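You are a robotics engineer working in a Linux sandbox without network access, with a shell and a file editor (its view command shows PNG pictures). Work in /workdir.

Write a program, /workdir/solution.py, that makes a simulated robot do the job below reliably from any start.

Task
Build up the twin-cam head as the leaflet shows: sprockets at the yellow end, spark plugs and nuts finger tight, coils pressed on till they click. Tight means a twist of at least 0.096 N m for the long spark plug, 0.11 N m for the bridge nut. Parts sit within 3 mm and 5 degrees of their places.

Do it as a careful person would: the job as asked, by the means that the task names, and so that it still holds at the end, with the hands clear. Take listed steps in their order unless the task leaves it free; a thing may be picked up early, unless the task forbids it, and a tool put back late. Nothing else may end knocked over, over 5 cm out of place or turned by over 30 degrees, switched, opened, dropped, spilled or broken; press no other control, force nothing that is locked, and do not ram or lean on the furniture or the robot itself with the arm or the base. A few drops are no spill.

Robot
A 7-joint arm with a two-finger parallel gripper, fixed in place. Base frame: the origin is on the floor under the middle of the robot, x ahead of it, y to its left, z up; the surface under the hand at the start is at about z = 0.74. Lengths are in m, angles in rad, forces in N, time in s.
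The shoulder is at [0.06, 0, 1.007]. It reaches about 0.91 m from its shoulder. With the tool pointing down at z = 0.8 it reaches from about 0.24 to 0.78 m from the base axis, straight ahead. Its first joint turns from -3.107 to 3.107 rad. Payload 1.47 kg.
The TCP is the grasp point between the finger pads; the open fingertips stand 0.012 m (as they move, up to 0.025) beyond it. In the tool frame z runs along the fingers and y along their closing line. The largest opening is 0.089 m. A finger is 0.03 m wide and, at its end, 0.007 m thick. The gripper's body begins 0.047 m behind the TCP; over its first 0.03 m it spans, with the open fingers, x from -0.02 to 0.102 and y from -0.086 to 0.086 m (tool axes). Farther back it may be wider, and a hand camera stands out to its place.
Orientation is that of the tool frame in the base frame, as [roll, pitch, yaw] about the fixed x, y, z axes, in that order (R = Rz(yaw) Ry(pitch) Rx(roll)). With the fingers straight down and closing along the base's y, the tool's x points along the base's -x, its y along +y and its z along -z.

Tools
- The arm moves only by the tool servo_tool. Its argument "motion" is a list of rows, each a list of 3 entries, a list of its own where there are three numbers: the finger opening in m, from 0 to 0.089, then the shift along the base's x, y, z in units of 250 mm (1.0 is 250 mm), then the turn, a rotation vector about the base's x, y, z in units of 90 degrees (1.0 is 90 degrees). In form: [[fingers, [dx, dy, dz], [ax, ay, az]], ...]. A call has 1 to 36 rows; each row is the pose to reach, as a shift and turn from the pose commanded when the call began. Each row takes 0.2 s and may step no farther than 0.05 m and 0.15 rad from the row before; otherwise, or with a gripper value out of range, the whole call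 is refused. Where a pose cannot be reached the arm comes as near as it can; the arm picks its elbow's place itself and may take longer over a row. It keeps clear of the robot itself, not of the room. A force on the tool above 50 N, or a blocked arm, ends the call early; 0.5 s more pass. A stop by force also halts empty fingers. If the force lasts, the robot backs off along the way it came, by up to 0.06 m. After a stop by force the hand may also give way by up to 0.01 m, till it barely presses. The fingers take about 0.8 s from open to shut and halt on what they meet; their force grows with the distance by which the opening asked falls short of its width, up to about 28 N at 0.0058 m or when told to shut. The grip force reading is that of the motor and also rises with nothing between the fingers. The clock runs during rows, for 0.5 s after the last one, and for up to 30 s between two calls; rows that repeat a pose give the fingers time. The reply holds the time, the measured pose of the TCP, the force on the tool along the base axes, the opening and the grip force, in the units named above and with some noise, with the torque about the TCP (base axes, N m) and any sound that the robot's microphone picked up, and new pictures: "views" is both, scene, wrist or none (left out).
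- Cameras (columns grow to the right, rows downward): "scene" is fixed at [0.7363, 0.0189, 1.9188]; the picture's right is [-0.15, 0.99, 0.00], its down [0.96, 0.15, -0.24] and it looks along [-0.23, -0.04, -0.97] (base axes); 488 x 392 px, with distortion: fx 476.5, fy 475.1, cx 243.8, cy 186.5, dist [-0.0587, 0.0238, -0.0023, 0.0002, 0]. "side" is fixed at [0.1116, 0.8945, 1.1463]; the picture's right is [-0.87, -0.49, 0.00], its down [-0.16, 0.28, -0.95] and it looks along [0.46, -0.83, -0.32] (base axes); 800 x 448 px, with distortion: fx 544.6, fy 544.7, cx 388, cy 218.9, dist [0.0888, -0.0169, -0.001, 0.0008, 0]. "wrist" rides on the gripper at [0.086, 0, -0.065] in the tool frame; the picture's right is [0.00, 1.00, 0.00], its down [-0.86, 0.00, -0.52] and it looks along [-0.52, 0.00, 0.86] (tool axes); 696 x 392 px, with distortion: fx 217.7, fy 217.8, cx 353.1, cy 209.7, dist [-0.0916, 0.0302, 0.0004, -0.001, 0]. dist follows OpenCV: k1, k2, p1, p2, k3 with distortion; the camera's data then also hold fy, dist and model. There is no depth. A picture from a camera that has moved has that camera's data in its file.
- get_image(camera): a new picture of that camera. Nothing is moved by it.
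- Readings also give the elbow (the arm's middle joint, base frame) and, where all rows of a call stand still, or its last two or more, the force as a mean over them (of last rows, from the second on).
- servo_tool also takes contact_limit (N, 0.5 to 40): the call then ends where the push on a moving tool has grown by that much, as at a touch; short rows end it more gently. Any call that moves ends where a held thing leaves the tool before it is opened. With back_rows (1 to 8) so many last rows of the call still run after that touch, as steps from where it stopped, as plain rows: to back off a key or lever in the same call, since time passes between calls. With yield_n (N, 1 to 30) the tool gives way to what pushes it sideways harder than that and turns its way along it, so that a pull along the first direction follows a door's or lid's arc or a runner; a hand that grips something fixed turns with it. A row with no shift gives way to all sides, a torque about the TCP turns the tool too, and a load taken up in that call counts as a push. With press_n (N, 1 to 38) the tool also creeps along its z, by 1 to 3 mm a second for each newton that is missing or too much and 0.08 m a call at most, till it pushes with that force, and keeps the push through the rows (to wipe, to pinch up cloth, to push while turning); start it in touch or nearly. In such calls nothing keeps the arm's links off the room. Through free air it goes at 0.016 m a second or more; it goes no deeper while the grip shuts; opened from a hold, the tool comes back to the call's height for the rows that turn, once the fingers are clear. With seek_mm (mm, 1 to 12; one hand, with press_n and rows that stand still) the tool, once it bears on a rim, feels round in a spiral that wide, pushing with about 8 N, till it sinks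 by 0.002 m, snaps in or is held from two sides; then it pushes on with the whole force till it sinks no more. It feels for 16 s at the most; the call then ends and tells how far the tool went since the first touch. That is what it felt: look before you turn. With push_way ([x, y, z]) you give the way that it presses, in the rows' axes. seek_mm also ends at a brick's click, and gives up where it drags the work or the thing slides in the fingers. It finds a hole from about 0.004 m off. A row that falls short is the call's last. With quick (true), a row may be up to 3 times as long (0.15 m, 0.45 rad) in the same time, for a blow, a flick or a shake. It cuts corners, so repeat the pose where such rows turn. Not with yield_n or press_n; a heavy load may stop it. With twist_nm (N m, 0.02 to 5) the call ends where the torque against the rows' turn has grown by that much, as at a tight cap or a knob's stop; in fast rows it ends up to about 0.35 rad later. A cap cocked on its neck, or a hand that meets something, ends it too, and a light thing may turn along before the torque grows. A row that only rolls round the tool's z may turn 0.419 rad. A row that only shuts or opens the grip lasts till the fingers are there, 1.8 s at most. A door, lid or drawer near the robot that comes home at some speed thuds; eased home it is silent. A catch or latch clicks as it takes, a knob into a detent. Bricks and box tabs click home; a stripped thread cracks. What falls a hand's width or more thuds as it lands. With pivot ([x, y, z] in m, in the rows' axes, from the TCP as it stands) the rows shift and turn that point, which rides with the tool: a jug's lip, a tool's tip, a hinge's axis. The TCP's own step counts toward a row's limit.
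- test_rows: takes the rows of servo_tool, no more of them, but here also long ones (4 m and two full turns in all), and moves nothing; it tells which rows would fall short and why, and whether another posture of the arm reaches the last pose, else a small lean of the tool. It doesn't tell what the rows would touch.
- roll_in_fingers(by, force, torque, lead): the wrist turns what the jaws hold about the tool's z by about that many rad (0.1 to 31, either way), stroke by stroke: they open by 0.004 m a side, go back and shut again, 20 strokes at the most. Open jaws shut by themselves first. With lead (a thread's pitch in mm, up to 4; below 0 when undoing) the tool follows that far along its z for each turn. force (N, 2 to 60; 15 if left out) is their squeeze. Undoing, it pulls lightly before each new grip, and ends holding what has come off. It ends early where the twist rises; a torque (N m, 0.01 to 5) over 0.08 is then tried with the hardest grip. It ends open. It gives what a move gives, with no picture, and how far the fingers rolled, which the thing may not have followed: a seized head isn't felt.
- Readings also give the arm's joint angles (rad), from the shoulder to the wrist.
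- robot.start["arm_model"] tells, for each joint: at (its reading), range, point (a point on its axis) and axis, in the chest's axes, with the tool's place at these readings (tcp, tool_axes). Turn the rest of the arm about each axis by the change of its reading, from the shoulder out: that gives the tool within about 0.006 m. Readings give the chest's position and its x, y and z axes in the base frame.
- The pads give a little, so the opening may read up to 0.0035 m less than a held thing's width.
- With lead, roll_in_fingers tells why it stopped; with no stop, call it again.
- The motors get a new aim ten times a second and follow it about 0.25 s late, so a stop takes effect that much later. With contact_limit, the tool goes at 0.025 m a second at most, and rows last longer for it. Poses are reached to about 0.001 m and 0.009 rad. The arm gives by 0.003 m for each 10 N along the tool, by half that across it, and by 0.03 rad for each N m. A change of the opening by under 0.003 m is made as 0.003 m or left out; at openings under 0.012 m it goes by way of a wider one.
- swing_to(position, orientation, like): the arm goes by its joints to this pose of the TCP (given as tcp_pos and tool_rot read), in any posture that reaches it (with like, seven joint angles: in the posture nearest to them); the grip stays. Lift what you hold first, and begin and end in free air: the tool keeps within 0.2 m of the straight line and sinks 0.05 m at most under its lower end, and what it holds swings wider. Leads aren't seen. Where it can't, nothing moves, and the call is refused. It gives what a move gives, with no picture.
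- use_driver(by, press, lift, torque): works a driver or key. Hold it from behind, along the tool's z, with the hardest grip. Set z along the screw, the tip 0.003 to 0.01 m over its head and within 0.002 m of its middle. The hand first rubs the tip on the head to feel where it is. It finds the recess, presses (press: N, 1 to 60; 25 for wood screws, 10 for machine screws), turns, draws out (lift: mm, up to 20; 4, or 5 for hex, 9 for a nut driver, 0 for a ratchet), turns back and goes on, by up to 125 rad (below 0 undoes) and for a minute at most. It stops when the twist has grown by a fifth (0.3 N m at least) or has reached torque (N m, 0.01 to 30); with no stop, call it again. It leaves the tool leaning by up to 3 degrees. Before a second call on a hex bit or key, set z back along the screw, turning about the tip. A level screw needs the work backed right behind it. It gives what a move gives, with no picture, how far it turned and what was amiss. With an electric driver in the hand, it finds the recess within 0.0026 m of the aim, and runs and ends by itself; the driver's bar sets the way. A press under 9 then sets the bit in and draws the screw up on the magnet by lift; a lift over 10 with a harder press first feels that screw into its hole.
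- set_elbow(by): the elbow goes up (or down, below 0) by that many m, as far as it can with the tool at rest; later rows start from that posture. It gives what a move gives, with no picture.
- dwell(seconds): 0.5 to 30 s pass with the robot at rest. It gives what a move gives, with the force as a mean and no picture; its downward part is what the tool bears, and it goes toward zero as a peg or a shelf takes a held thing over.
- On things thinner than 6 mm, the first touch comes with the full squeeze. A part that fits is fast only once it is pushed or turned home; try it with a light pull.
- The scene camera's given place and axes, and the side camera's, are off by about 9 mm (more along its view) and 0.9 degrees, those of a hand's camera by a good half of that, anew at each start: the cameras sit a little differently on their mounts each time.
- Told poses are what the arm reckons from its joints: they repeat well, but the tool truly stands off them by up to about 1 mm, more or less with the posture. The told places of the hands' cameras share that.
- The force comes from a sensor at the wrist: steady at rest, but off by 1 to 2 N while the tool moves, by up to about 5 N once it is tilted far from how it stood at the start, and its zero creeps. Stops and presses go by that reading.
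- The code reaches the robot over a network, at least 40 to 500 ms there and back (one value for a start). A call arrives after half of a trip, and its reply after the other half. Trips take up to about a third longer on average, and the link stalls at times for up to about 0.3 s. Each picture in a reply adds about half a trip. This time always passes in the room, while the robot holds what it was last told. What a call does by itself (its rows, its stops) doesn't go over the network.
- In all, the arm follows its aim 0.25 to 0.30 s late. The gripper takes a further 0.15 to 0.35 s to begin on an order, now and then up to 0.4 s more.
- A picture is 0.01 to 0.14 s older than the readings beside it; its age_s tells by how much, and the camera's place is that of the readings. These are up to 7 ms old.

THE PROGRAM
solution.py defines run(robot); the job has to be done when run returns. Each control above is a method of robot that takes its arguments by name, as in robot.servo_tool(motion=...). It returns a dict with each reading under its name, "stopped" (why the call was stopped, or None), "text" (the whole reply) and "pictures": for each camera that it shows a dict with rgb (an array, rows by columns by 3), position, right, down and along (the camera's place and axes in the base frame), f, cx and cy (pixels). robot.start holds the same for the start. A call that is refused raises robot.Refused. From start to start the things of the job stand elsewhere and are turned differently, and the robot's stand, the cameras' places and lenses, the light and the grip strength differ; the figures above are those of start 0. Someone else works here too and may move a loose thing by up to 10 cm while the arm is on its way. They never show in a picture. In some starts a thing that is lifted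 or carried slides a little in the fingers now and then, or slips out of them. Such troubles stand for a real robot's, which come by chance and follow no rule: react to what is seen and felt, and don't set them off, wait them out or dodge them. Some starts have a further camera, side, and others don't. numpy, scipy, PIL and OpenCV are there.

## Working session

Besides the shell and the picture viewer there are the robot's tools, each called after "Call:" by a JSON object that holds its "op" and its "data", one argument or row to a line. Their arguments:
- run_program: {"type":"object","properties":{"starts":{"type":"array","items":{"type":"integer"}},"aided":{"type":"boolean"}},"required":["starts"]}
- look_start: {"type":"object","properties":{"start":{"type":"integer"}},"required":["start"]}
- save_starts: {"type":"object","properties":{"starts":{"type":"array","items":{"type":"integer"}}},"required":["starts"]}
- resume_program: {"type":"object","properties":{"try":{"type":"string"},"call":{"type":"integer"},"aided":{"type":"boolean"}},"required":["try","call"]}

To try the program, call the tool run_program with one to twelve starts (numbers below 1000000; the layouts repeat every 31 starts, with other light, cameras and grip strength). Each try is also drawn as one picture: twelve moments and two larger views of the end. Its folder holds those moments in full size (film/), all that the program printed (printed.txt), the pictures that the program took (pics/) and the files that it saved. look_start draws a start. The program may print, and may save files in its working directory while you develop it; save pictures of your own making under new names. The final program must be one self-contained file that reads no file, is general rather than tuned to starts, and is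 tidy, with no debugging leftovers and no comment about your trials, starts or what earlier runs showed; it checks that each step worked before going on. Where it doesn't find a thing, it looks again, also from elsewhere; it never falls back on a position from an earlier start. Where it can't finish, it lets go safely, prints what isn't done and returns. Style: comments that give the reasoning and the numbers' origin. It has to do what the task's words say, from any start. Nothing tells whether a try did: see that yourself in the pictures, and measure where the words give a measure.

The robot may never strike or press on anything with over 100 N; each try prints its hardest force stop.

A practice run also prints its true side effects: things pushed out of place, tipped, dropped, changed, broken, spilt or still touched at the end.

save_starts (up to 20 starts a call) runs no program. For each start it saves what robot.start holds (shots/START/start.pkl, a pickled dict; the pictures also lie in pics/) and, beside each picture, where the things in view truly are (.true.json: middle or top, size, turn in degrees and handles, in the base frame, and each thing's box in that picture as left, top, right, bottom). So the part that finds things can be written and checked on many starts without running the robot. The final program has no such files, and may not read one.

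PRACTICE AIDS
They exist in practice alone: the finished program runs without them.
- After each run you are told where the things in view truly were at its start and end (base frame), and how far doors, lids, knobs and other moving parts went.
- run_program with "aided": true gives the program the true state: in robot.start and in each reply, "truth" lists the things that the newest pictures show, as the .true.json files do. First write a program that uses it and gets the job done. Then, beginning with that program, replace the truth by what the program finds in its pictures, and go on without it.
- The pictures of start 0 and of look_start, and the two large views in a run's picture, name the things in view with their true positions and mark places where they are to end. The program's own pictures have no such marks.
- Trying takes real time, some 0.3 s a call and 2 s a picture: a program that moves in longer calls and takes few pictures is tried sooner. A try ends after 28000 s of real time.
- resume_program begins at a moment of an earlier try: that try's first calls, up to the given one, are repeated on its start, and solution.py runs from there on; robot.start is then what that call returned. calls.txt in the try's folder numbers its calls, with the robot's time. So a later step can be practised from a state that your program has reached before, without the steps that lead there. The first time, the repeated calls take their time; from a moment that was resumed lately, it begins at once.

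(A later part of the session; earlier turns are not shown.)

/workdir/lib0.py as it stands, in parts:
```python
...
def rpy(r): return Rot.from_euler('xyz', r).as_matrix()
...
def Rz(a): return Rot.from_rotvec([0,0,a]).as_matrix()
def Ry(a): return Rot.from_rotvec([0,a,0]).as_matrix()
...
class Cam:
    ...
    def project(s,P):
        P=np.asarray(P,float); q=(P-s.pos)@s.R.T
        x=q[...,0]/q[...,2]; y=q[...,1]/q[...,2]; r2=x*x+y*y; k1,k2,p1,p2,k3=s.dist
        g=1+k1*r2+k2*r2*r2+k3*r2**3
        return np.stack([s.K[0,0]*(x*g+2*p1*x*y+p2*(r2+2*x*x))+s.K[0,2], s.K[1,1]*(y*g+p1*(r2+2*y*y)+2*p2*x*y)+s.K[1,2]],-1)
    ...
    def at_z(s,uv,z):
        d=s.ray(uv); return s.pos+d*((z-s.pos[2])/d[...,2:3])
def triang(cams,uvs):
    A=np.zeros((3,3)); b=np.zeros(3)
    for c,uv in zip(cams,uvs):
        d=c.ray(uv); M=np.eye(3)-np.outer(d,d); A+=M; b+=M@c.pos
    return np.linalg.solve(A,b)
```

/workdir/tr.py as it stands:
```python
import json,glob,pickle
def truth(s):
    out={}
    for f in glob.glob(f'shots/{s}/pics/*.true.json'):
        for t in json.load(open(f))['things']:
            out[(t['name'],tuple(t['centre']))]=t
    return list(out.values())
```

View /workdir/v/a.png

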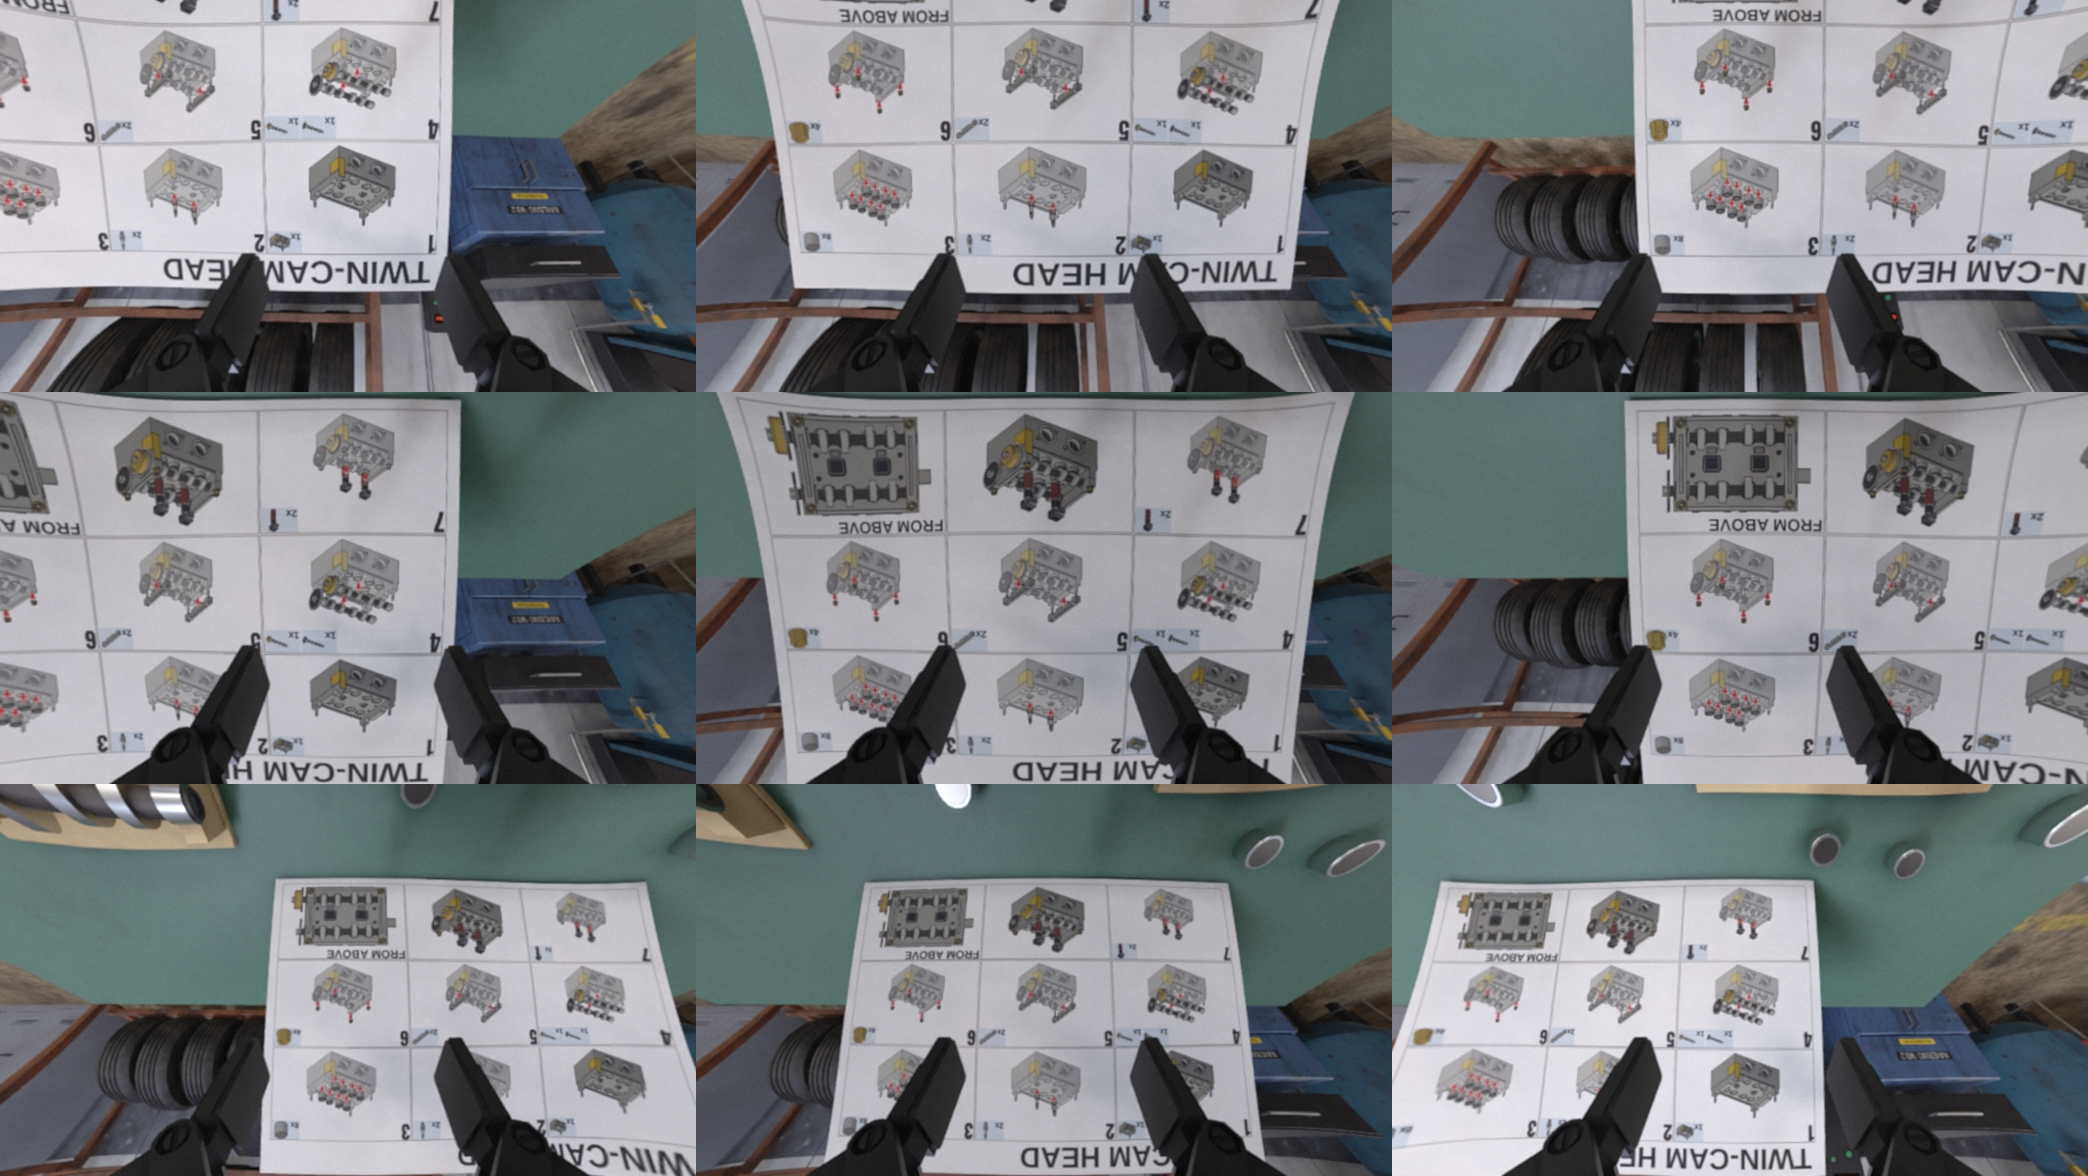

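View /workdir/v/b.png

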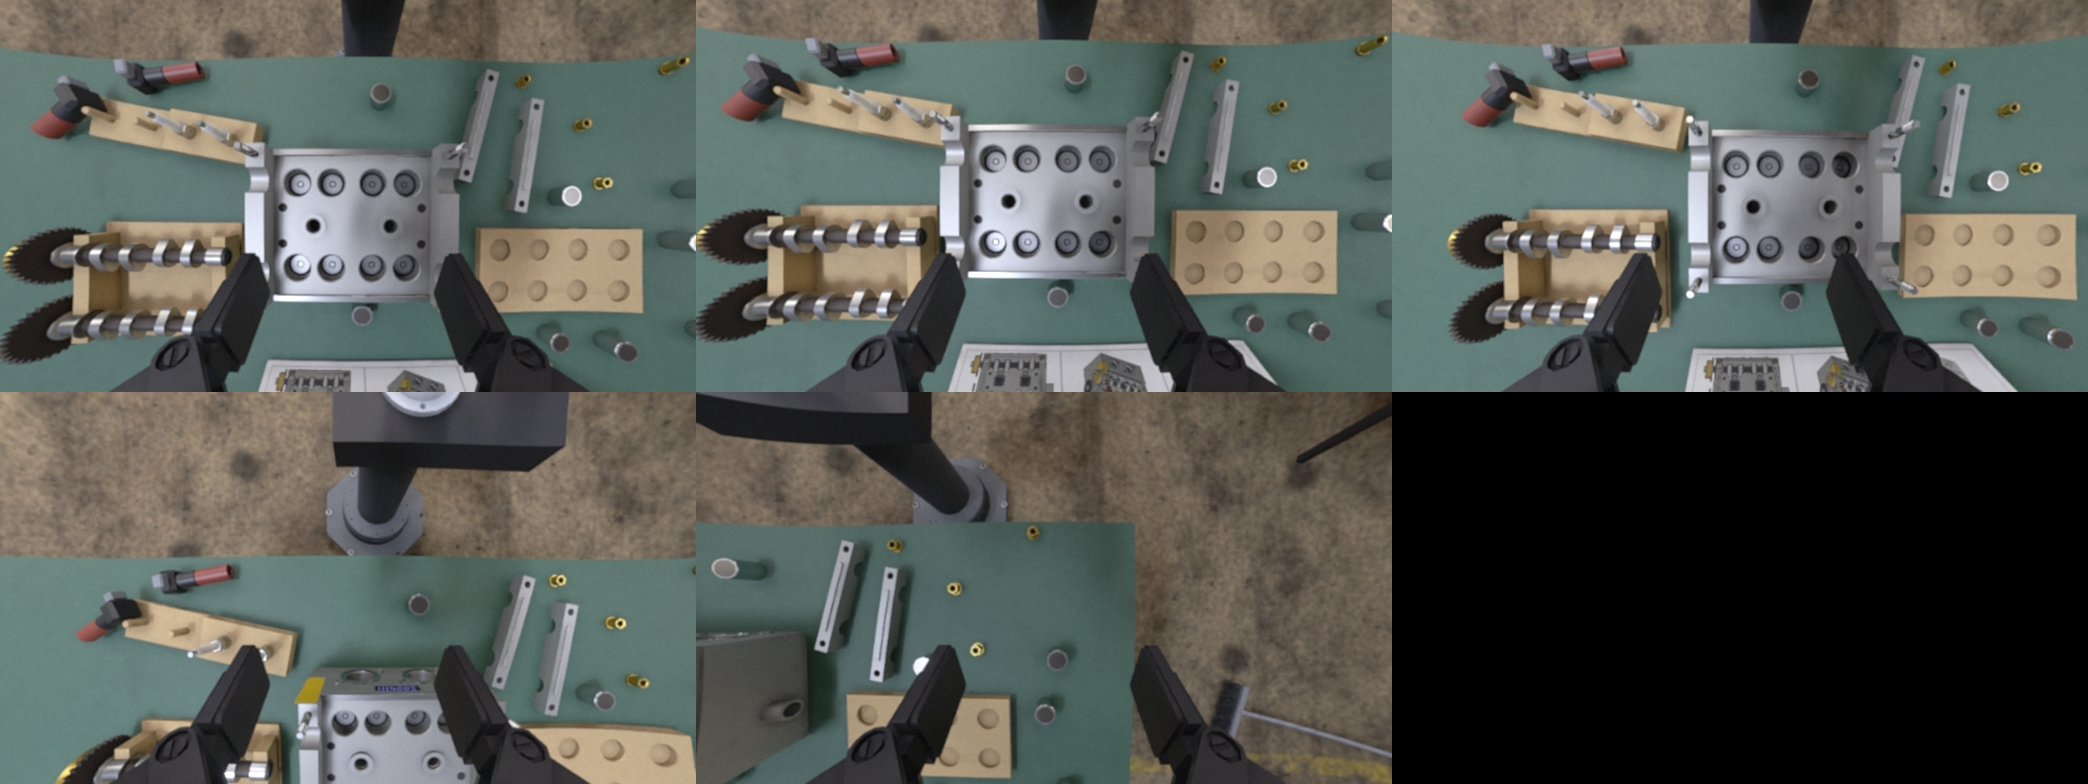

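```bash
cd /workdir; python3 -c "
import pickle,cv2,numpy as np
S=pickle.load(open('runs/003_start0/shots.pkl','rb'))
ims=[s['pic']['rgb'][:,:,::-1] for s in S]
a=ims[4][0:260,40:620][::-1,::-1]; b=ims[1][140:290,40:620][::-1,::-1]
cv2.imwrite('v/a.png',cv2.resize(np.vstack([b,a]),None,fx=3.3,fy=3.3,interpolation=cv2.INTER_CUBIC))
"
```

```text
(no output)
```

View /workdir/v/a.png

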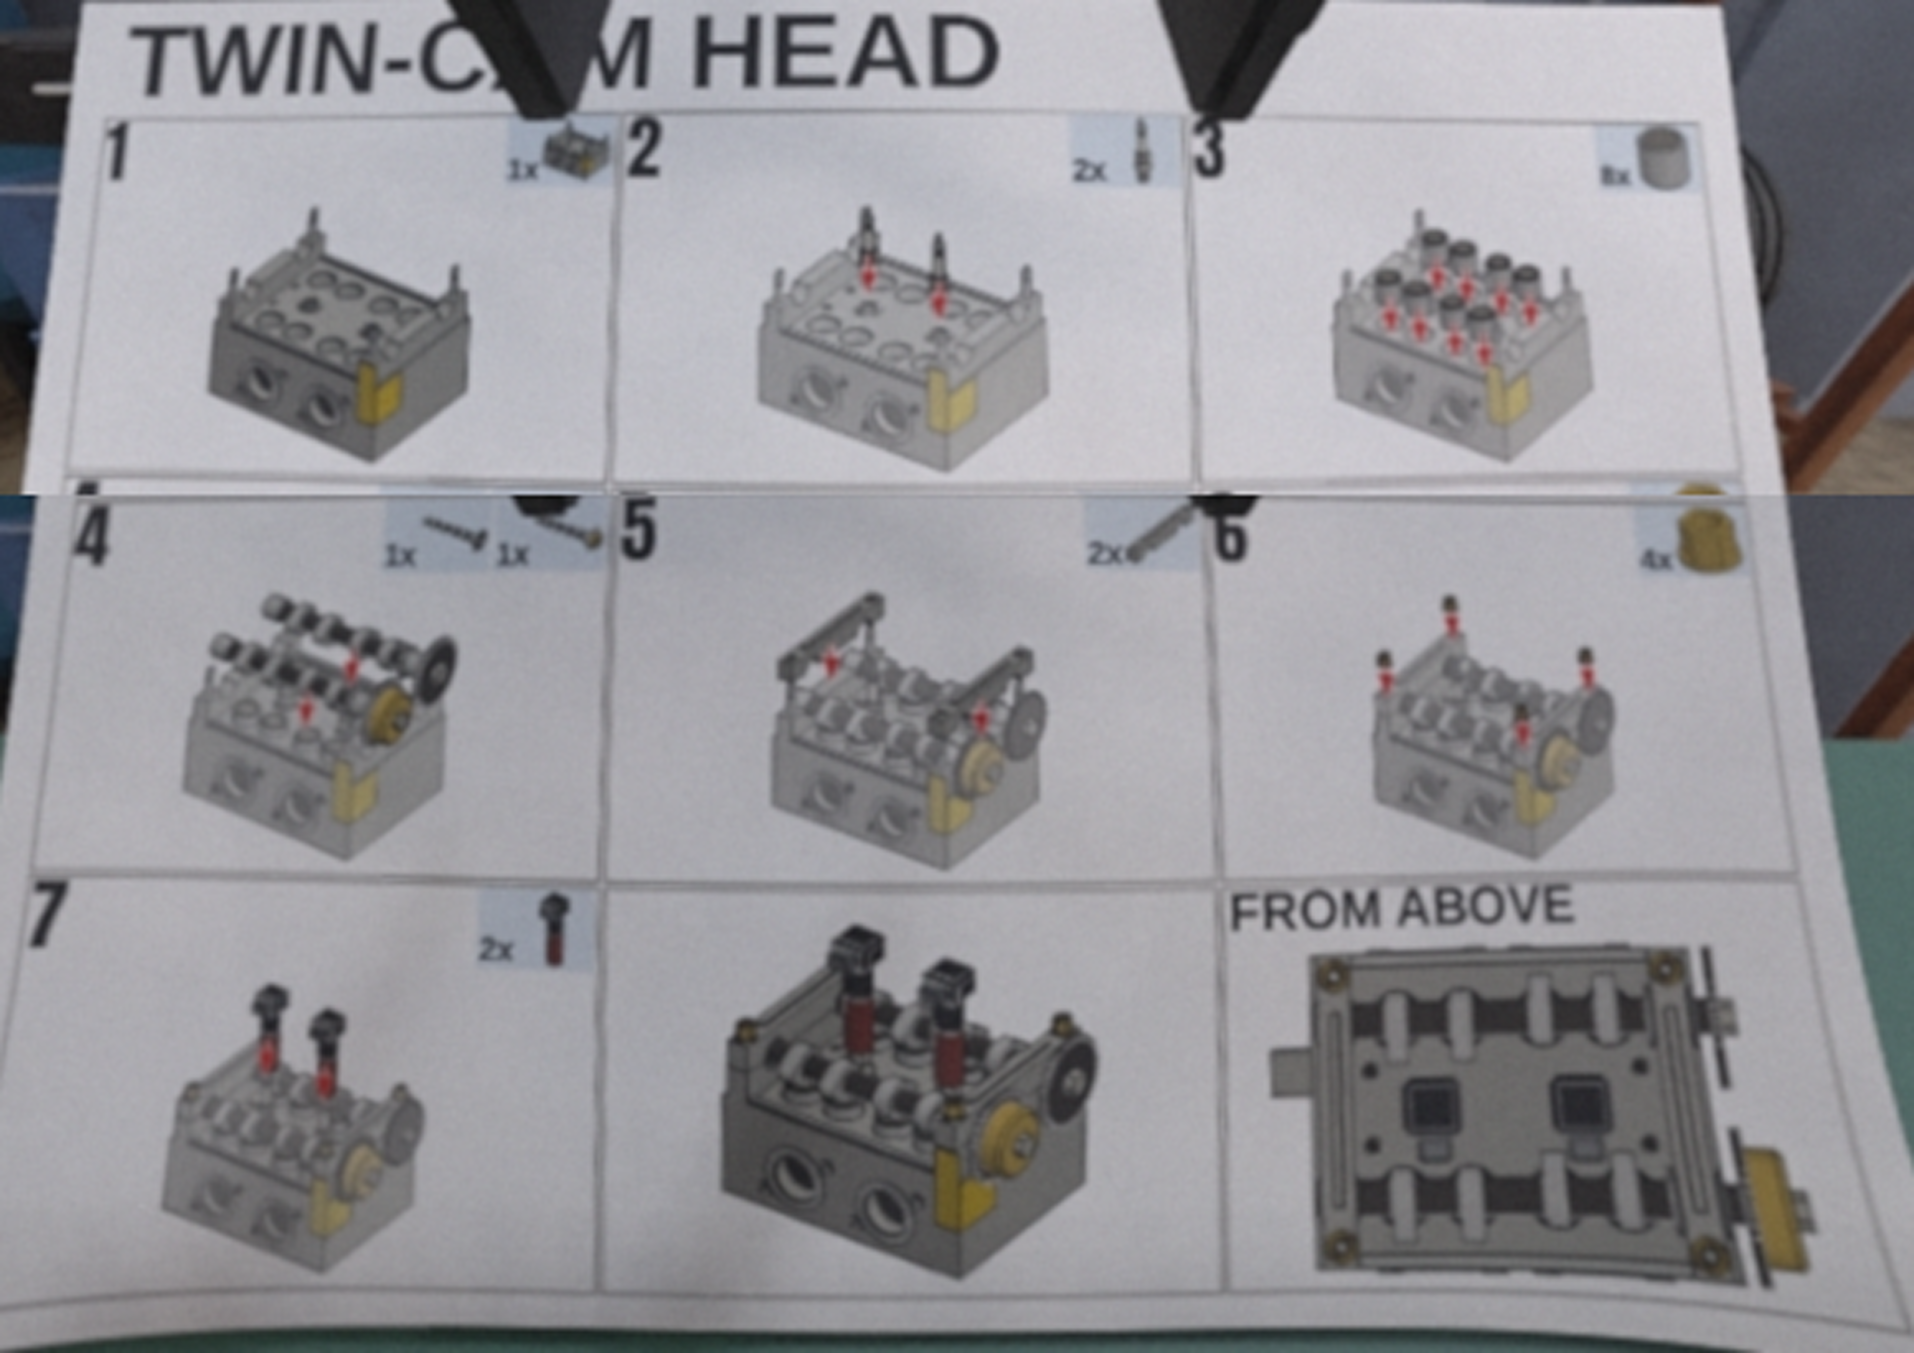

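```bash
cd /workdir; cat > kin0.py <<'E'
from lib0 import *
def fk(model,q):
    R=np.eye(3); t=np.zeros(3); pts=[]; axes=[]
    for i in range(7):
        a=np.array(model['axis'][i]); p=np.array(model['point'][i]); a=a/np.linalg.norm(a)
        pts.append(R@p+t); axes.append(R@a)
        Q=Rot.from_rotvec(a*(q[i]-model['at'][i])).as_matrix()
        t=R@(p-Q@p)+t; R=R@Q
    return R@np.array(model['tcp'])+t, R@np.array(model['tool_axes']).T, np.array(pts), np.array(axes)
E
python3 -c "
from kin0 import *
from tr import truth
np.set_printoptions(precision=4,suppress=True,linewidth=150)
for s in range(21):
    d=pickle.load(open(f'shots/{s}/start.pkl','rb'))
    T=truth(s)
    far=sorted([(round(float(np.hypot(t['centre'][0]-.06,t['centre'][1])),3),t['name'][:3]) for t in T])
    print(s,d['joint angles'],far[-3:],far[0],len(T))
    if s<2:
        p,R,pts,ax=fk(d['arm_model'],np.zeros(7)); print(p);print(R);print(np.c_[pts,ax])
"
```

```text
0 [1.237, -0.377, -0.632, 2.063, -0.223, 1.395, -2.461] [(0.723, 'buc'), (0.765, 'buc'), (0.802, 'buc')] (0.338, 'buc') 16
[-0.0409 -0.0001  0.8823]
[[-1.      0.0001  0.0001]
 [-0.0001 -1.      0.    ]
 [ 0.0001  0.      1.    ]]
[[ 0.06    0.      0.      0.      0.      1.    ]
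 [ 0.06    0.      0.     -0.      1.      0.    ]
 [ 0.06   -0.      0.2931  0.     -0.      1.    ]
 [ 0.1125  0.      0.293  -0.      1.      0.    ]
 [ 0.0351 -0.      0.6355  0.0001  0.      1.    ]
 [ 0.0351 -0.      0.6355 -0.      1.     -0.    ]
 [-0.0408 -0.      0.7325  0.0001  0.      1.    ]]
1 [0.794, 0.038, 0.01, 1.808, 0.0, 1.295, -2.339] [(0.737, 'exh'), (0.747, 'buc'), (0.782, 'buc')] (0.321, 'buc') 16
[-0.0409 -0.0001  0.8823]
[[-1.      0.0001 -0.0001]
 [-0.0001 -1.     -0.0001]
 [-0.0001 -0.0001  1.    ]]
[[ 0.06    0.      0.      0.      0.      1.    ]
 [ 0.06    0.      0.     -0.0001  1.      0.    ]
 [ 0.06    0.      0.293  -0.0001  0.      1.    ]
 [ 0.1125 -0.      0.2931 -0.0001  1.      0.    ]
 [ 0.035  -0.0001  0.6356 -0.0001 -0.0001  1.    ]
 [ 0.035  -0.0001  0.6356 -0.0001  1.      0.0001]
 [-0.041  -0.0001  0.7325 -0.0001 -0.0001  1.    ]]
2 [0.742, -0.218, -0.052, 1.979, -0.012, 1.382, -2.45] [(0.749, 'buc'), (0.75, 'buc'), (0.811, 'buc')] (0.361, 'pen') 16
3 [0.593, -0.002, 0.009, 1.885, 0.002, 1.258, -2.539] [(0.776, 'buc'), (0.82, 'buc'), (0.871, 'buc')] (0.344, 'cam') 16
4 [-0.834, -0.201, 0.321, 1.883, 0.063, 1.449, 2.615] [(0.718, 'exh'), (0.748, 'cam'), (0.821, 'buc')] (0.386, 'buc') 16
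5 [1.388, -0.775, -0.731, 2.028, -0.492, 1.724, -2.405] [(0.709, 'buc'), (0.759, 'exh'), (0.78, 'buc')] (0.346, 'buc') 16
6 [-1.625, -1.073, 0.815, 1.908, 0.777, 1.993, 2.367] [(0.707, 'pen'), (0.71, 'exh'), (0.796, 'buc')] (0.334, 'cam') 16
7 [-0.656, -0.365, 0.195, 2.189, 0.072, 1.311, 2.649] [(0.679, 'buc'), (0.704, 'buc'), (0.72, 'buc')] (0.232, 'cam') 16
8 [0.635, 0.024, 0.04, 1.852, -0.002, 1.264, -2.468] [(0.783, 'buc'), (0.794, 'buc'), (0.829, 'exh')] (0.314, 'buc') 16
9 [0.932, -0.265, -0.339, 2.035, -0.089, 1.36, -2.519] [(0.713, 'exh'), (0.73, 'buc'), (0.793, 'buc')] (0.319, 'lon') 16
10 [0.976, -0.319, -0.623, 2.084, -0.19, 1.326, -2.717] [(0.712, 'buc'), (0.772, 'exh'), (0.797, 'buc')] (0.366, 'cam') 16
11 [1.215, -0.59, -0.565, 2.04, -0.305, 1.616, -2.426] [(0.671, 'buc'), (0.703, 'buc'), (0.727, 'exh')] (0.316, 'lon') 16
12 [-0.721, -0.227, 0.192, 1.902, 0.044, 1.463, 2.604] [(0.706, 'buc'), (0.761, 'buc'), (0.763, 'buc')] (0.227, 'cam') 16
13 [-1.752, -0.744, 1.0, 2.138, 0.609, 1.484, 2.182] [(0.676, 'exh'), (0.68, 'buc'), (0.822, 'buc')] (0.324, 'cam') 16
14 [1.346, -0.773, -1.035, 1.958, -0.648, 1.63, -2.719] [(0.706, 'buc'), (0.771, 'buc'), (0.847, 'exh')] (0.393, 'cam') 16
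15 [1.339, -0.754, -0.829, 2.192, -0.529, 1.522, -2.443] [(0.764, 'buc'), (0.774, 'buc'), (0.816, 'buc')] (0.271, 'cam') 16
16 [1.164, -0.869, -0.785, 2.149, -0.572, 1.67, -2.615] [(0.686, 'buc'), (0.764, 'buc'), (0.788, 'buc')] (0.294, 'lon') 16
17 [1.375, -0.752, -0.721, 2.026, -0.473, 1.71, -2.407] [(0.682, 'buc'), (0.699, 'buc'), (0.851, 'exh')] (0.345, 'buc') 16
18 [-0.599, 0.021, -0.051, 1.847, 0.003, 1.272, 2.492] [(0.753, 'exh'), (0.758, 'pen'), (0.812, 'pen')] (0.215, 'buc') 16
19 [0.922, -0.325, -0.632, 2.093, -0.195, 1.319, -2.775] [(0.73, 'exh'), (0.788, 'buc'), (0.849, 'buc')] (0.39, 'cam') 16
20 [1.658, -0.997, -1.208, 1.899, -0.909, 1.679, -2.581] [(0.679, 'buc'), (0.695, 'pen'), (0.792, 'exh')] (0.304, 'buc') 16
```

```bash
cd /workdir; cat > lib1.py <<'E'
from lib0 import *
SH=np.array([.06,0,1.007])
D0=np.diag([1.,-1,-1])
CAM=np.array([.086,0,-.065])
def wrap(a): return (a+np.pi)%(2*np.pi)-np.pi
def azim(p): return np.arctan2(p[1]-SH[1],p[0]-SH[0])
def split(p,R):
    az=azim(p); Q=Rz(-az)@R; z=Q[:,2]
    ax=np.cross([0,0,-1.],z); s=np.linalg.norm(ax); lean=ax/s*np.arctan2(s,-z[2]) if s>1e-9 else np.zeros(3)
    W=Rot.from_rotvec(-lean).as_matrix()@Q
    return np.array([np.hypot(*(p-SH)[:2]),az,p[2],lean[0],lean[1],np.arctan2(W[1,0],W[0,0])])
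def join(c):
    return np.array([SH[0]+c[0]*np.cos(c[1]),c[0]*np.sin(c[1]),c[2]]), Rz(c[1])@Rot.from_rotvec([c[3],c[4],0]).as_matrix()@Rz(c[5])@D0
def tool(yaw,pitch=0): return Rz(yaw)@D0@Ry(pitch)
class Arm:
    def __init__(s,robot):
        s.r=robot; st=robot.start; s.last=st
        s.p=np.array(st['tcp_pos']); s.R=rpy(st['tool_rot']); s.g=min(0.089,st['finger_gap']); s.shots=[]
    def send(s,poses,g,**kw):
        for k in range(0,len(poses),36):
            part=poses[k:k+36]
            rows=[[float(g),list((p-s.p)/.25),list(Rot.from_matrix(R@s.R.T).as_rotvec()/(np.pi/2))] for p,R in part]
            o=s.r.servo_tool(motion=rows,**kw); s.last=o; s.g=g
            if o['stopped'] or 'out of reach' in o['text']:
                s.p=np.array(o['tcp_pos']); s.R=rpy(o['tool_rot']); return o
            s.p,s.R=part[-1]
        return o
    def go(s,p=None,R=None,g=None,step=0.045,hold=0,**kw):
        p=s.p if p is None else np.array(p,float); R=s.R if R is None else R; g=s.g if g is None else g
        dp=p-s.p; rv=Rot.from_matrix(R@s.R.T).as_rotvec()
        n=int(max(1,np.ceil(np.linalg.norm(dp)/step),np.ceil(np.linalg.norm(rv)/.14)))
        poses=[(s.p+dp*i/n,Rot.from_rotvec(rv*i/n).as_matrix()@s.R) for i in range(1,n+1)]
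        return s.send(poses+[poses[-1]]*hold,g,**kw)
    def fly(s,p,R,g=None,hold=0):
        g=s.g if g is None else g
        a=split(s.p,s.R); b=split(np.array(p,float),R)
        q7=s.last['joint angles'][6]
        if abs(a[5])>2.2 and a[5]*q7>0: a[5]-=2*np.pi*np.sign(a[5])
        n=1
        while True:
            ps=[join(a+(b-a)*i/n) for i in range(n+1)]
            if all(np.linalg.norm(u[0]-v[0])<.046 and Rot.from_matrix(u[1]@v[1].T).magnitude()<.14 for u,v in zip(ps,ps[1:])): break
            n+=1
        ps=ps[1:]+[ps[-1]]*hold
        for k in range(0,len(ps),20):
            o=s.send(ps[k:k+20],g)
            if o['stopped'] or 'out of reach' in o['text']: print('FLY',o['stopped'],o['text']); break
        return o
    def look(s,target,dist,yaw,elev,tag,g=None):
        # camera axis through target; elev = angle off the vertical, toward -x of the tool
        R=tool(yaw,np.arctan2(.5168,.856)-elev)
        along=R@np.array([-.5168,0,.856])
        s.fly(np.array(target)-along*dist-R@CAM,R,g,hold=1); return s.shot(tag)
    def shot(s,tag,cam='wrist'):
        o=s.r.get_image(camera=cam); pic=o['pictures'][cam]
        s.shots.append(dict(tag=tag,pic=pic,tcp=s.last['tcp_pos'],rot=s.last['tool_rot'],truth=o.get('truth'),q=s.last['joint angles'],gap=s.last['finger_gap'],p=s.p,R=s.R))
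        return o
    def save(s): pickle.dump(s.shots,open('shots.pkl','wb'))
    def say(s,tag=''):
        o=s.last; print(tag,o['time'],o['tcp_pos'],'F',o['wrist_force'],'T',o['ft_torque'],'g',o['finger_gap'],o['grasp_force'],o['stopped'])
E
cat > solution.py <<'E'
import sys,os
sys.path.insert(0,'/workdir')
from lib1 import *
def run(robot):
    a=Arm(robot); r=np.radians
    az=azim(np.array([.3,.55,1]))
    for yaw in (r(-61+180),r(-61+90)):
        a.fly([.3,.55,1.0],tool(yaw),hold=1); print(a.last['joint angles'])
        for g in (.089,.06,.03,0.0):
            a.go(g=g,hold=1); a.shot('grip','side'); a.shot('gripw')
    H=np.array([.575,-.049,.84])
    for yaw in (0,60,120,-60,-120):
        for el in (15,40):
            a.look(H,.19 if el==15 else .2,r(yaw),r(el),'head',g=.089); print(a.last['joint angles'])
    a.save()
E
```

```text
(no output)
```

Call:
{"op": "run_program", "data": {
  "starts": [0]
}}

```text
start 0: the program ran to its end; ended at 49 s after 47 calls; force stops 0; side effects: none; picture: runs/004_start0/film.png
truly, at the start (base frame, m): bucket tappet middle [0.533, 0.255, 0.753], turned 155.0 degrees; bucket tappet middle [0.596, 0.421, 0.753], turned -119.0 degrees; bucket tappet middle [0.74, 0.245, 0.753], turned -10.0 degrees; bucket tappet middle [0.521, 0.437, 0.753], turned -101.0 degrees; bucket tappet middle [0.749, 0.332, 0.753], turned 41.0 degrees; bucket tappet middle [0.398, -0.013, 0.753], turned -34.0 degrees; bucket tappet middle [0.724, 0.45, 0.753], turned 107.0 degrees; bucket tappet middle [0.696, -0.037, 0.753], turned 117.0 degrees; inlet camshaft middle [0.614, -0.33, 0.783], turned -90.0 degrees; exhaust camshaft middle [0.704, -0.321, 0.783], turned -90.0 degrees; cam bridge middle [0.437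, 0.123, 0.752], turned -106.0 degrees; cam bridge middle [0.476, 0.196, 0.752], turned 80.0 degrees; long spark plug middle [0.461, -0.213, 0.788], turned -101.0 degrees; long spark plug middle [0.45, -0.272, 0.788], turned -101.0 degrees; pencil coil middle [0.362, -0.318, 0.76], turned -170.0 degrees; pencil coil middle [0.418, -0.45, 0.762], turned -63.0 degrees
truly, at the end (base frame, m): bucket tappet middle [0.533, 0.255, 0.753], turned 155.0 degrees; bucket tappet middle [0.596, 0.421, 0.753], turned -119.0 degrees; bucket tappet middle [0.74, 0.245, 0.753], turned -10.0 degrees; bucket tappet middle [0.521, 0.437, 0.753], turned -101.0 degrees; bucket tappet middle [0.749, 0.332, 0.753], turned 41.0 degrees; bucket tappet middle [0.398, -0.013, 0.753], turned -34.0 degrees; bucket tappet middle [0.724, 0.45, 0.753], turned 107.0 degrees; bucket tappet middle [0.696, -0.037, 0.753], turned 117.0 degrees; inlet camshaft middle [0.614, -0.33, 0.783], turned -90.0 degrees; exhaust camshaft middle [0.704, -0.321, 0.783], turned -90.0 degrees; cam bridge middle [0.437, 0.123, 0.752], turned -106.0 degrees; cam bridge middle [0.476, 0.196, 0.752], turned 80.0 degrees; long spark plug middle [0.461, -0.213, 0.788], turned -101.0 degrees; long spark plug middle [0.45, -0.272, 0.788], turned -101.0 degrees; pencil coil middle [0.362, -0.318, 0.76], turned -170.0 degrees; pencil coil middle [0.418, -0.45, 0.762], turned -63.0 degrees
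[1.482, 0.476, -0.442, 1.354, 0.202, 1.356, -1.035]
[1.644, 0.52, -0.677, 1.354, 0.325, 1.375, 0.464]
[1.141, -0.108, -1.234, 2.264, -0.122, 0.637, -0.017]
[0.635, 0.613, -0.97, 1.524, 0.457, 1.421, -0.386]
[0.588, 0.166, -0.85, 2.023, 0.478, 0.99, -1.56]
[0.757, 0.414, -0.871, 1.733, 0.182, 1.21, -1.197]
[0.307, 0.431, -0.632, 1.628, 0.445, 1.4, -2.534]
[0.67, 0.086, -0.677, 2.059, -0.096, 0.941, -2.039]
[0.874, 0.105, -0.878, 2.103, -0.222, 0.843, 1.19]
[0.442, 0.422, -0.764, 1.669, 0.408, 1.3, 0.613]
[0.894, 0.536, -1.059, 1.717, 0.216, 1.264, 1.89]
[0.813, 0.206, -1.086, 2.0, 0.391, 1.033, 1.634]
```

```bash
cd /workdir; python3 -c "
import pickle,cv2,numpy as np
S=pickle.load(open('runs/004_start0/shots.pkl','rb'))
from lib0 import *
ims=[]
for s in S:
    if s['tag']=='grip':
        c=Cam(s['pic']); u=c.project(s['tcp']).astype(int); print(u)
        im=s['pic']['rgb'][:,:,::-1]
        ims.append(cv2.getRectSubPix(np.ascontiguousarray(im),(320,400),(float(u[0]),float(u[1]-150))))
cv2.imwrite('v/a.png',cv2.resize(np.vstack([np.hstack(ims[:4]),np.hstack(ims[4:])]),None,fx=1.5,fy=1.5,interpolation=cv2.INTER_CUBIC))
ims=[s['pic']['rgb'][:,:,::-1] for s in S if s['tag']=='head']
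cv2.imwrite('v/b.png',np.vstack([np.hstack([ims[0],ims[1]]),np.hstack([ims[3],ims[7]]),np.hstack([ims[5],ims[9]])]))
"
```

```text
[392 235]
[391 235]
[391 235]
[391 235]
[392 234]
[392 234]
[392 234]
[392 234]
```

View /workdir/v/a.png

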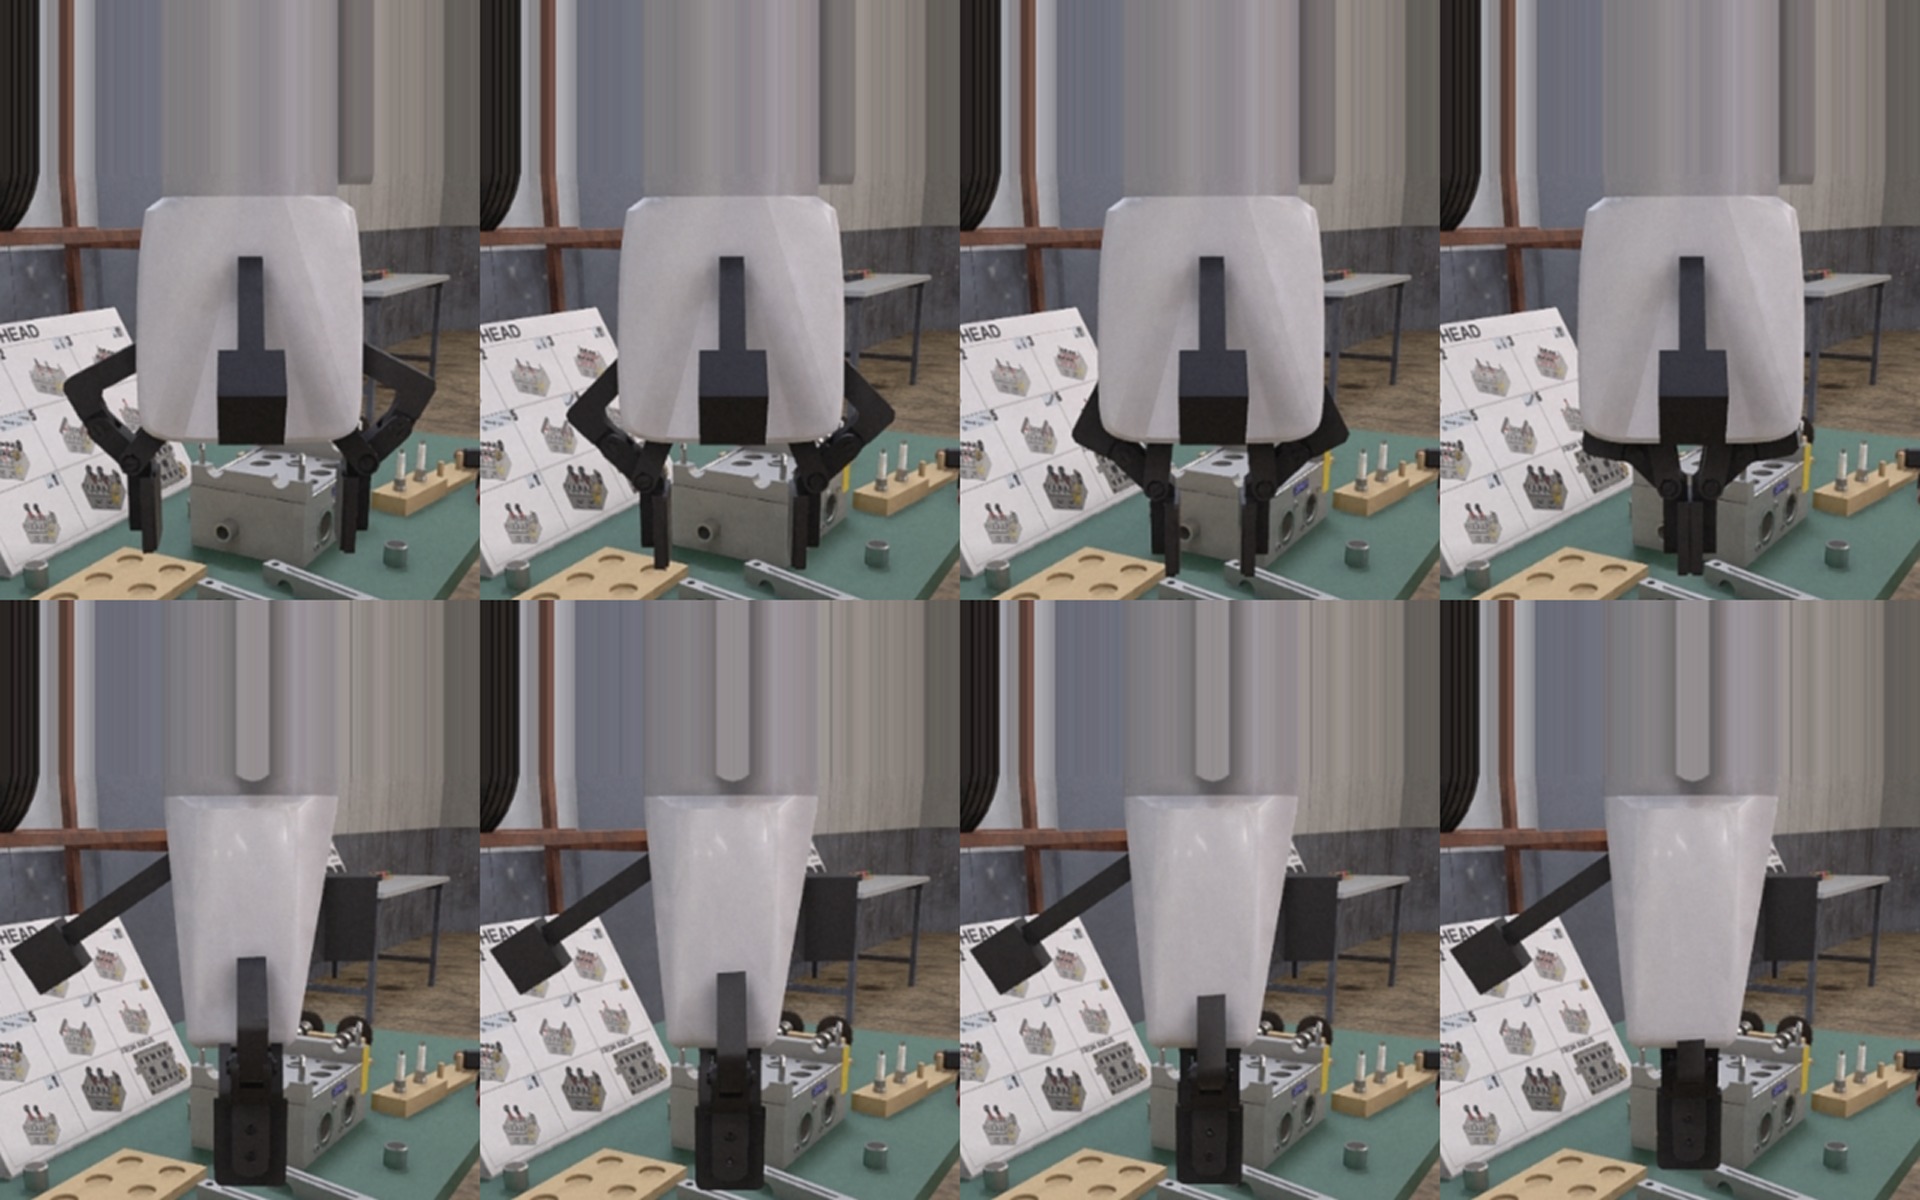

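View /workdir/v/b.png

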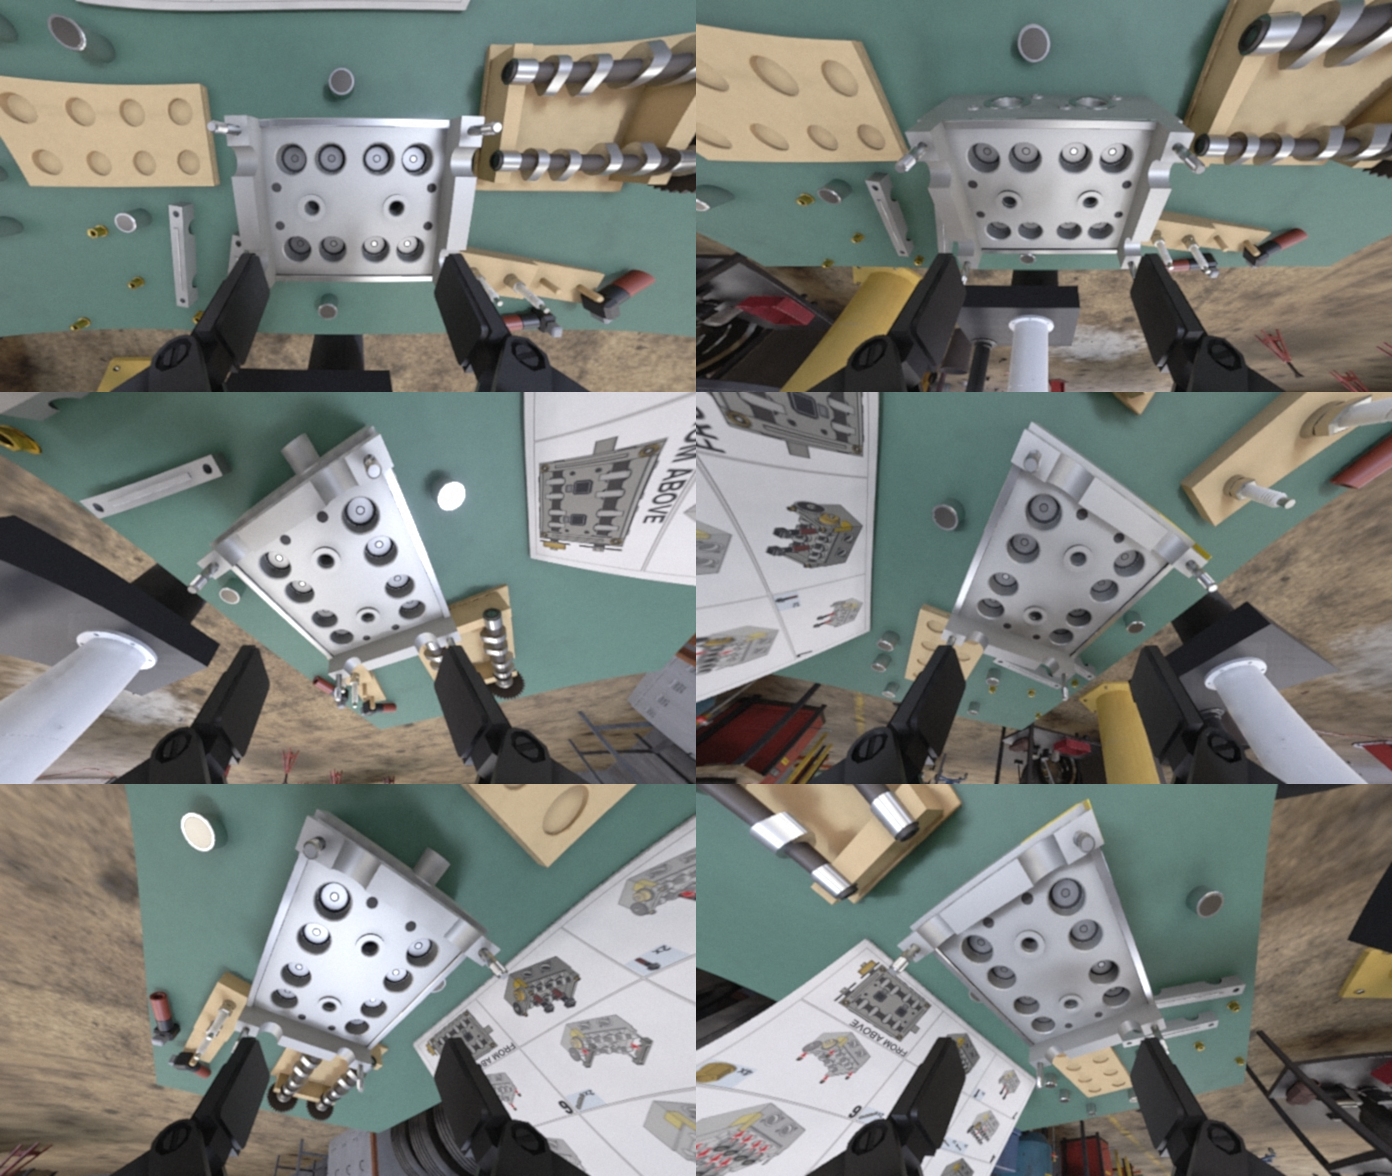

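```bash
cd /workdir; cat > ba0.py <<'E'
from lib1 import *
from scipy.optimize import least_squares
np.set_printoptions(precision=4,suppress=True,linewidth=150)
S=[s for s in pickle.load(open('runs/004_start0/shots.pkl','rb')) if s['tag']=='head']
cams=[Cam(s['pic']) for s in S]
def corr(c,x):
    d=Cam.__new__(Cam); d.__dict__.update(c.__dict__)
    U,_,V=np.linalg.svd(c.R); R=U@V
    d.pos=c.pos+R.T@x[:3]; d.R=Rot.from_rotvec(x[3:6]).as_matrix()@R; return d
def blob(c,uv,rad):
    g=cv2.cvtColor(c.rgb,cv2.COLOR_RGB2GRAY).astype(np.float32)
    b=cv2.GaussianBlur(g,(0,0),rad*.7)-cv2.GaussianBlur(g,(0,0),rad*1.3)
    u,v=np.round(uv).astype(int); w=9
    sub=b[v-w:v+w+1,u-w:u+w+1]; j,i=np.unravel_index(sub.argmin(),sub.shape); u+=i-w; v+=j-w
    dx=(b[v,u-1]-b[v,u+1])/(2*(b[v,u-1]+b[v,u+1]-2*b[v,u])); dy=(b[v-1,u]-b[v+1,u])/(2*(b[v-1,u]+b[v+1,u]-2*b[v,u]))
    return np.array([u+dx,v+dy]),b[v,u]
if __name__=='__main__':
    P=np.array([triang([cams[0],cams[1]],u) for u in ([[277,188],[277,184]],[[431,187],[431,184]],[[280,227],[282,216]],[[427,226],[424,215]])])
    print(P)
    P=np.array([cams[0].at_z(u,.83) for u in ([277,188],[431,187],[280,227],[427,226])]); print(P)
    x=np.zeros(6)
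    for it in range(4):
        obs=[]
        for k,c in enumerate(cams):
            for j in range(4):
                uv,s=blob(c,corr(c,x).project(P[j]),3.5)
                if s<-12: obs.append((k,j,uv))
        def res(v):
            cc=[corr(c,v[:6]) for c in cams]; Q=v[6:].reshape(4,3)
            return np.concatenate([cc[k].project(Q[j])-uv for k,j,uv in obs]+[v[:3]/.02,v[3:6]/.03])
        r=least_squares(res,np.r_[x,P.ravel()],loss='soft_l1',f_scale=.3,x_scale=.001); x=r.x[:6]; P=r.x[6:].reshape(4,3)
        print(len(obs),x,np.median(np.abs(r.fun))); 
    print(P); print(np.round(r.fun,2)); np.save('x004.npy',x)
    for s in S: print(np.array(s['tcp'])-s['p'], Rot.from_matrix(rpy(s['rot'])@s['R'].T).as_rotvec(), rpy(s['rot']).T@(s['pic']['position']-np.array(s['tcp'])))
E
python3 ba0.py
```

```text
[[ 0.5907  0.0233  0.819 ]
 [ 0.5922 -0.1235  0.8214]
 [ 0.552   0.0244  0.8213]
 [ 0.5531 -0.124   0.8212]]
[[ 0.5925  0.0197  0.83  ]
 [ 0.5935 -0.12    0.83  ]
 [ 0.5551  0.0202  0.83  ]
 [ 0.5562 -0.1196  0.83  ]]
39 [-0.0002  0.001  -0.0052  0.0102 -0.0023 -0.002 ] 0.13145351878489464
40 [-0.0006  0.0012 -0.0085  0.009  -0.0043  0.0026] 0.13526003208426118
40 [-0.0006  0.0012 -0.0085  0.009  -0.0043  0.0026] 0.13526048236619204
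40 [-0.0006  0.0012 -0.0085  0.009  -0.0043  0.0026] 0.13526043735357973
[[ 0.5894  0.0261  0.8208]
 [ 0.5895 -0.1278  0.8204]
 [ 0.5495  0.026   0.8209]
 [ 0.5494 -0.1279  0.8204]]
[ 0.35 -0.03  0.3  -0.05  0.31 -0.04  0.34 -0.03 -0.12 -0.11  0.11 -0.34  0.03  0.    0.08 -0.26 -0.04  0.25  0.04  0.44 -0.07  0.34  0.07  0.44
 -0.09 -0.22 -0.18 -0.31  0.02 -0.14 -0.37 -0.23 -0.09  0.02  0.05  0.02  0.15  0.14 -0.03  0.04 -0.11  0.   -0.03 -0.31 -0.01 -0.22 -0.39 -0.36
  0.03  0.02  0.25 -0.22 -0.01  0.09 -0.1  -0.19 -0.07  0.09 -0.51  0.43  0.07  0.04 -0.3   0.15 -0.02  0.07 -0.15 -0.55 -0.16  0.01 -0.32 -0.52
 -0.07  0.41  0.71  0.33  0.13  0.46  0.81  0.86 -0.03  0.06 -0.42  0.3  -0.14  0.09]
[-0.0003  0.0001  0.    ] [ 0.0015  0.0004 -0.0006] [ 0.0864  0.0003 -0.065 ]
[ 0.0001 -0.0001 -0.0002] [-0.0016 -0.005   0.0002] [ 0.0864  0.0005 -0.065 ]
[-0.0006 -0.0001  0.0001] [ 0.0014  0.0032 -0.0012] [ 0.0865  0.0008 -0.0645]
[-0.0002 -0.     -0.    ] [-0.0021  0.0005 -0.0031] [ 0.0869  0.0006 -0.0656]
[ 0.0002 -0.0004 -0.0003] [ 0.0022 -0.0005  0.0012] [ 0.0865  0.0006 -0.065 ]
[-0.0002 -0.0004  0.0001] [ 0.0034  0.0001 -0.0052] [ 0.0865  0.0006 -0.0649]
[-0.0002  0.0003  0.    ] [-0.0012 -0.0012  0.0003] [ 0.0866  0.0003 -0.0649]
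[ 0.0004  0.0004 -0.0001] [-0.0009 -0.0023  0.002 ] [ 0.0867  0.0007 -0.0652]
[-0.0002 -0.      0.    ] [ 0.0023 -0.0007  0.0012] [ 0.0868  0.0006 -0.0649]
[-0.0006  0.0001  0.0004] [ 0.0005 -0.0032 -0.    ] [ 0.0864  0.0003 -0.0646]
```

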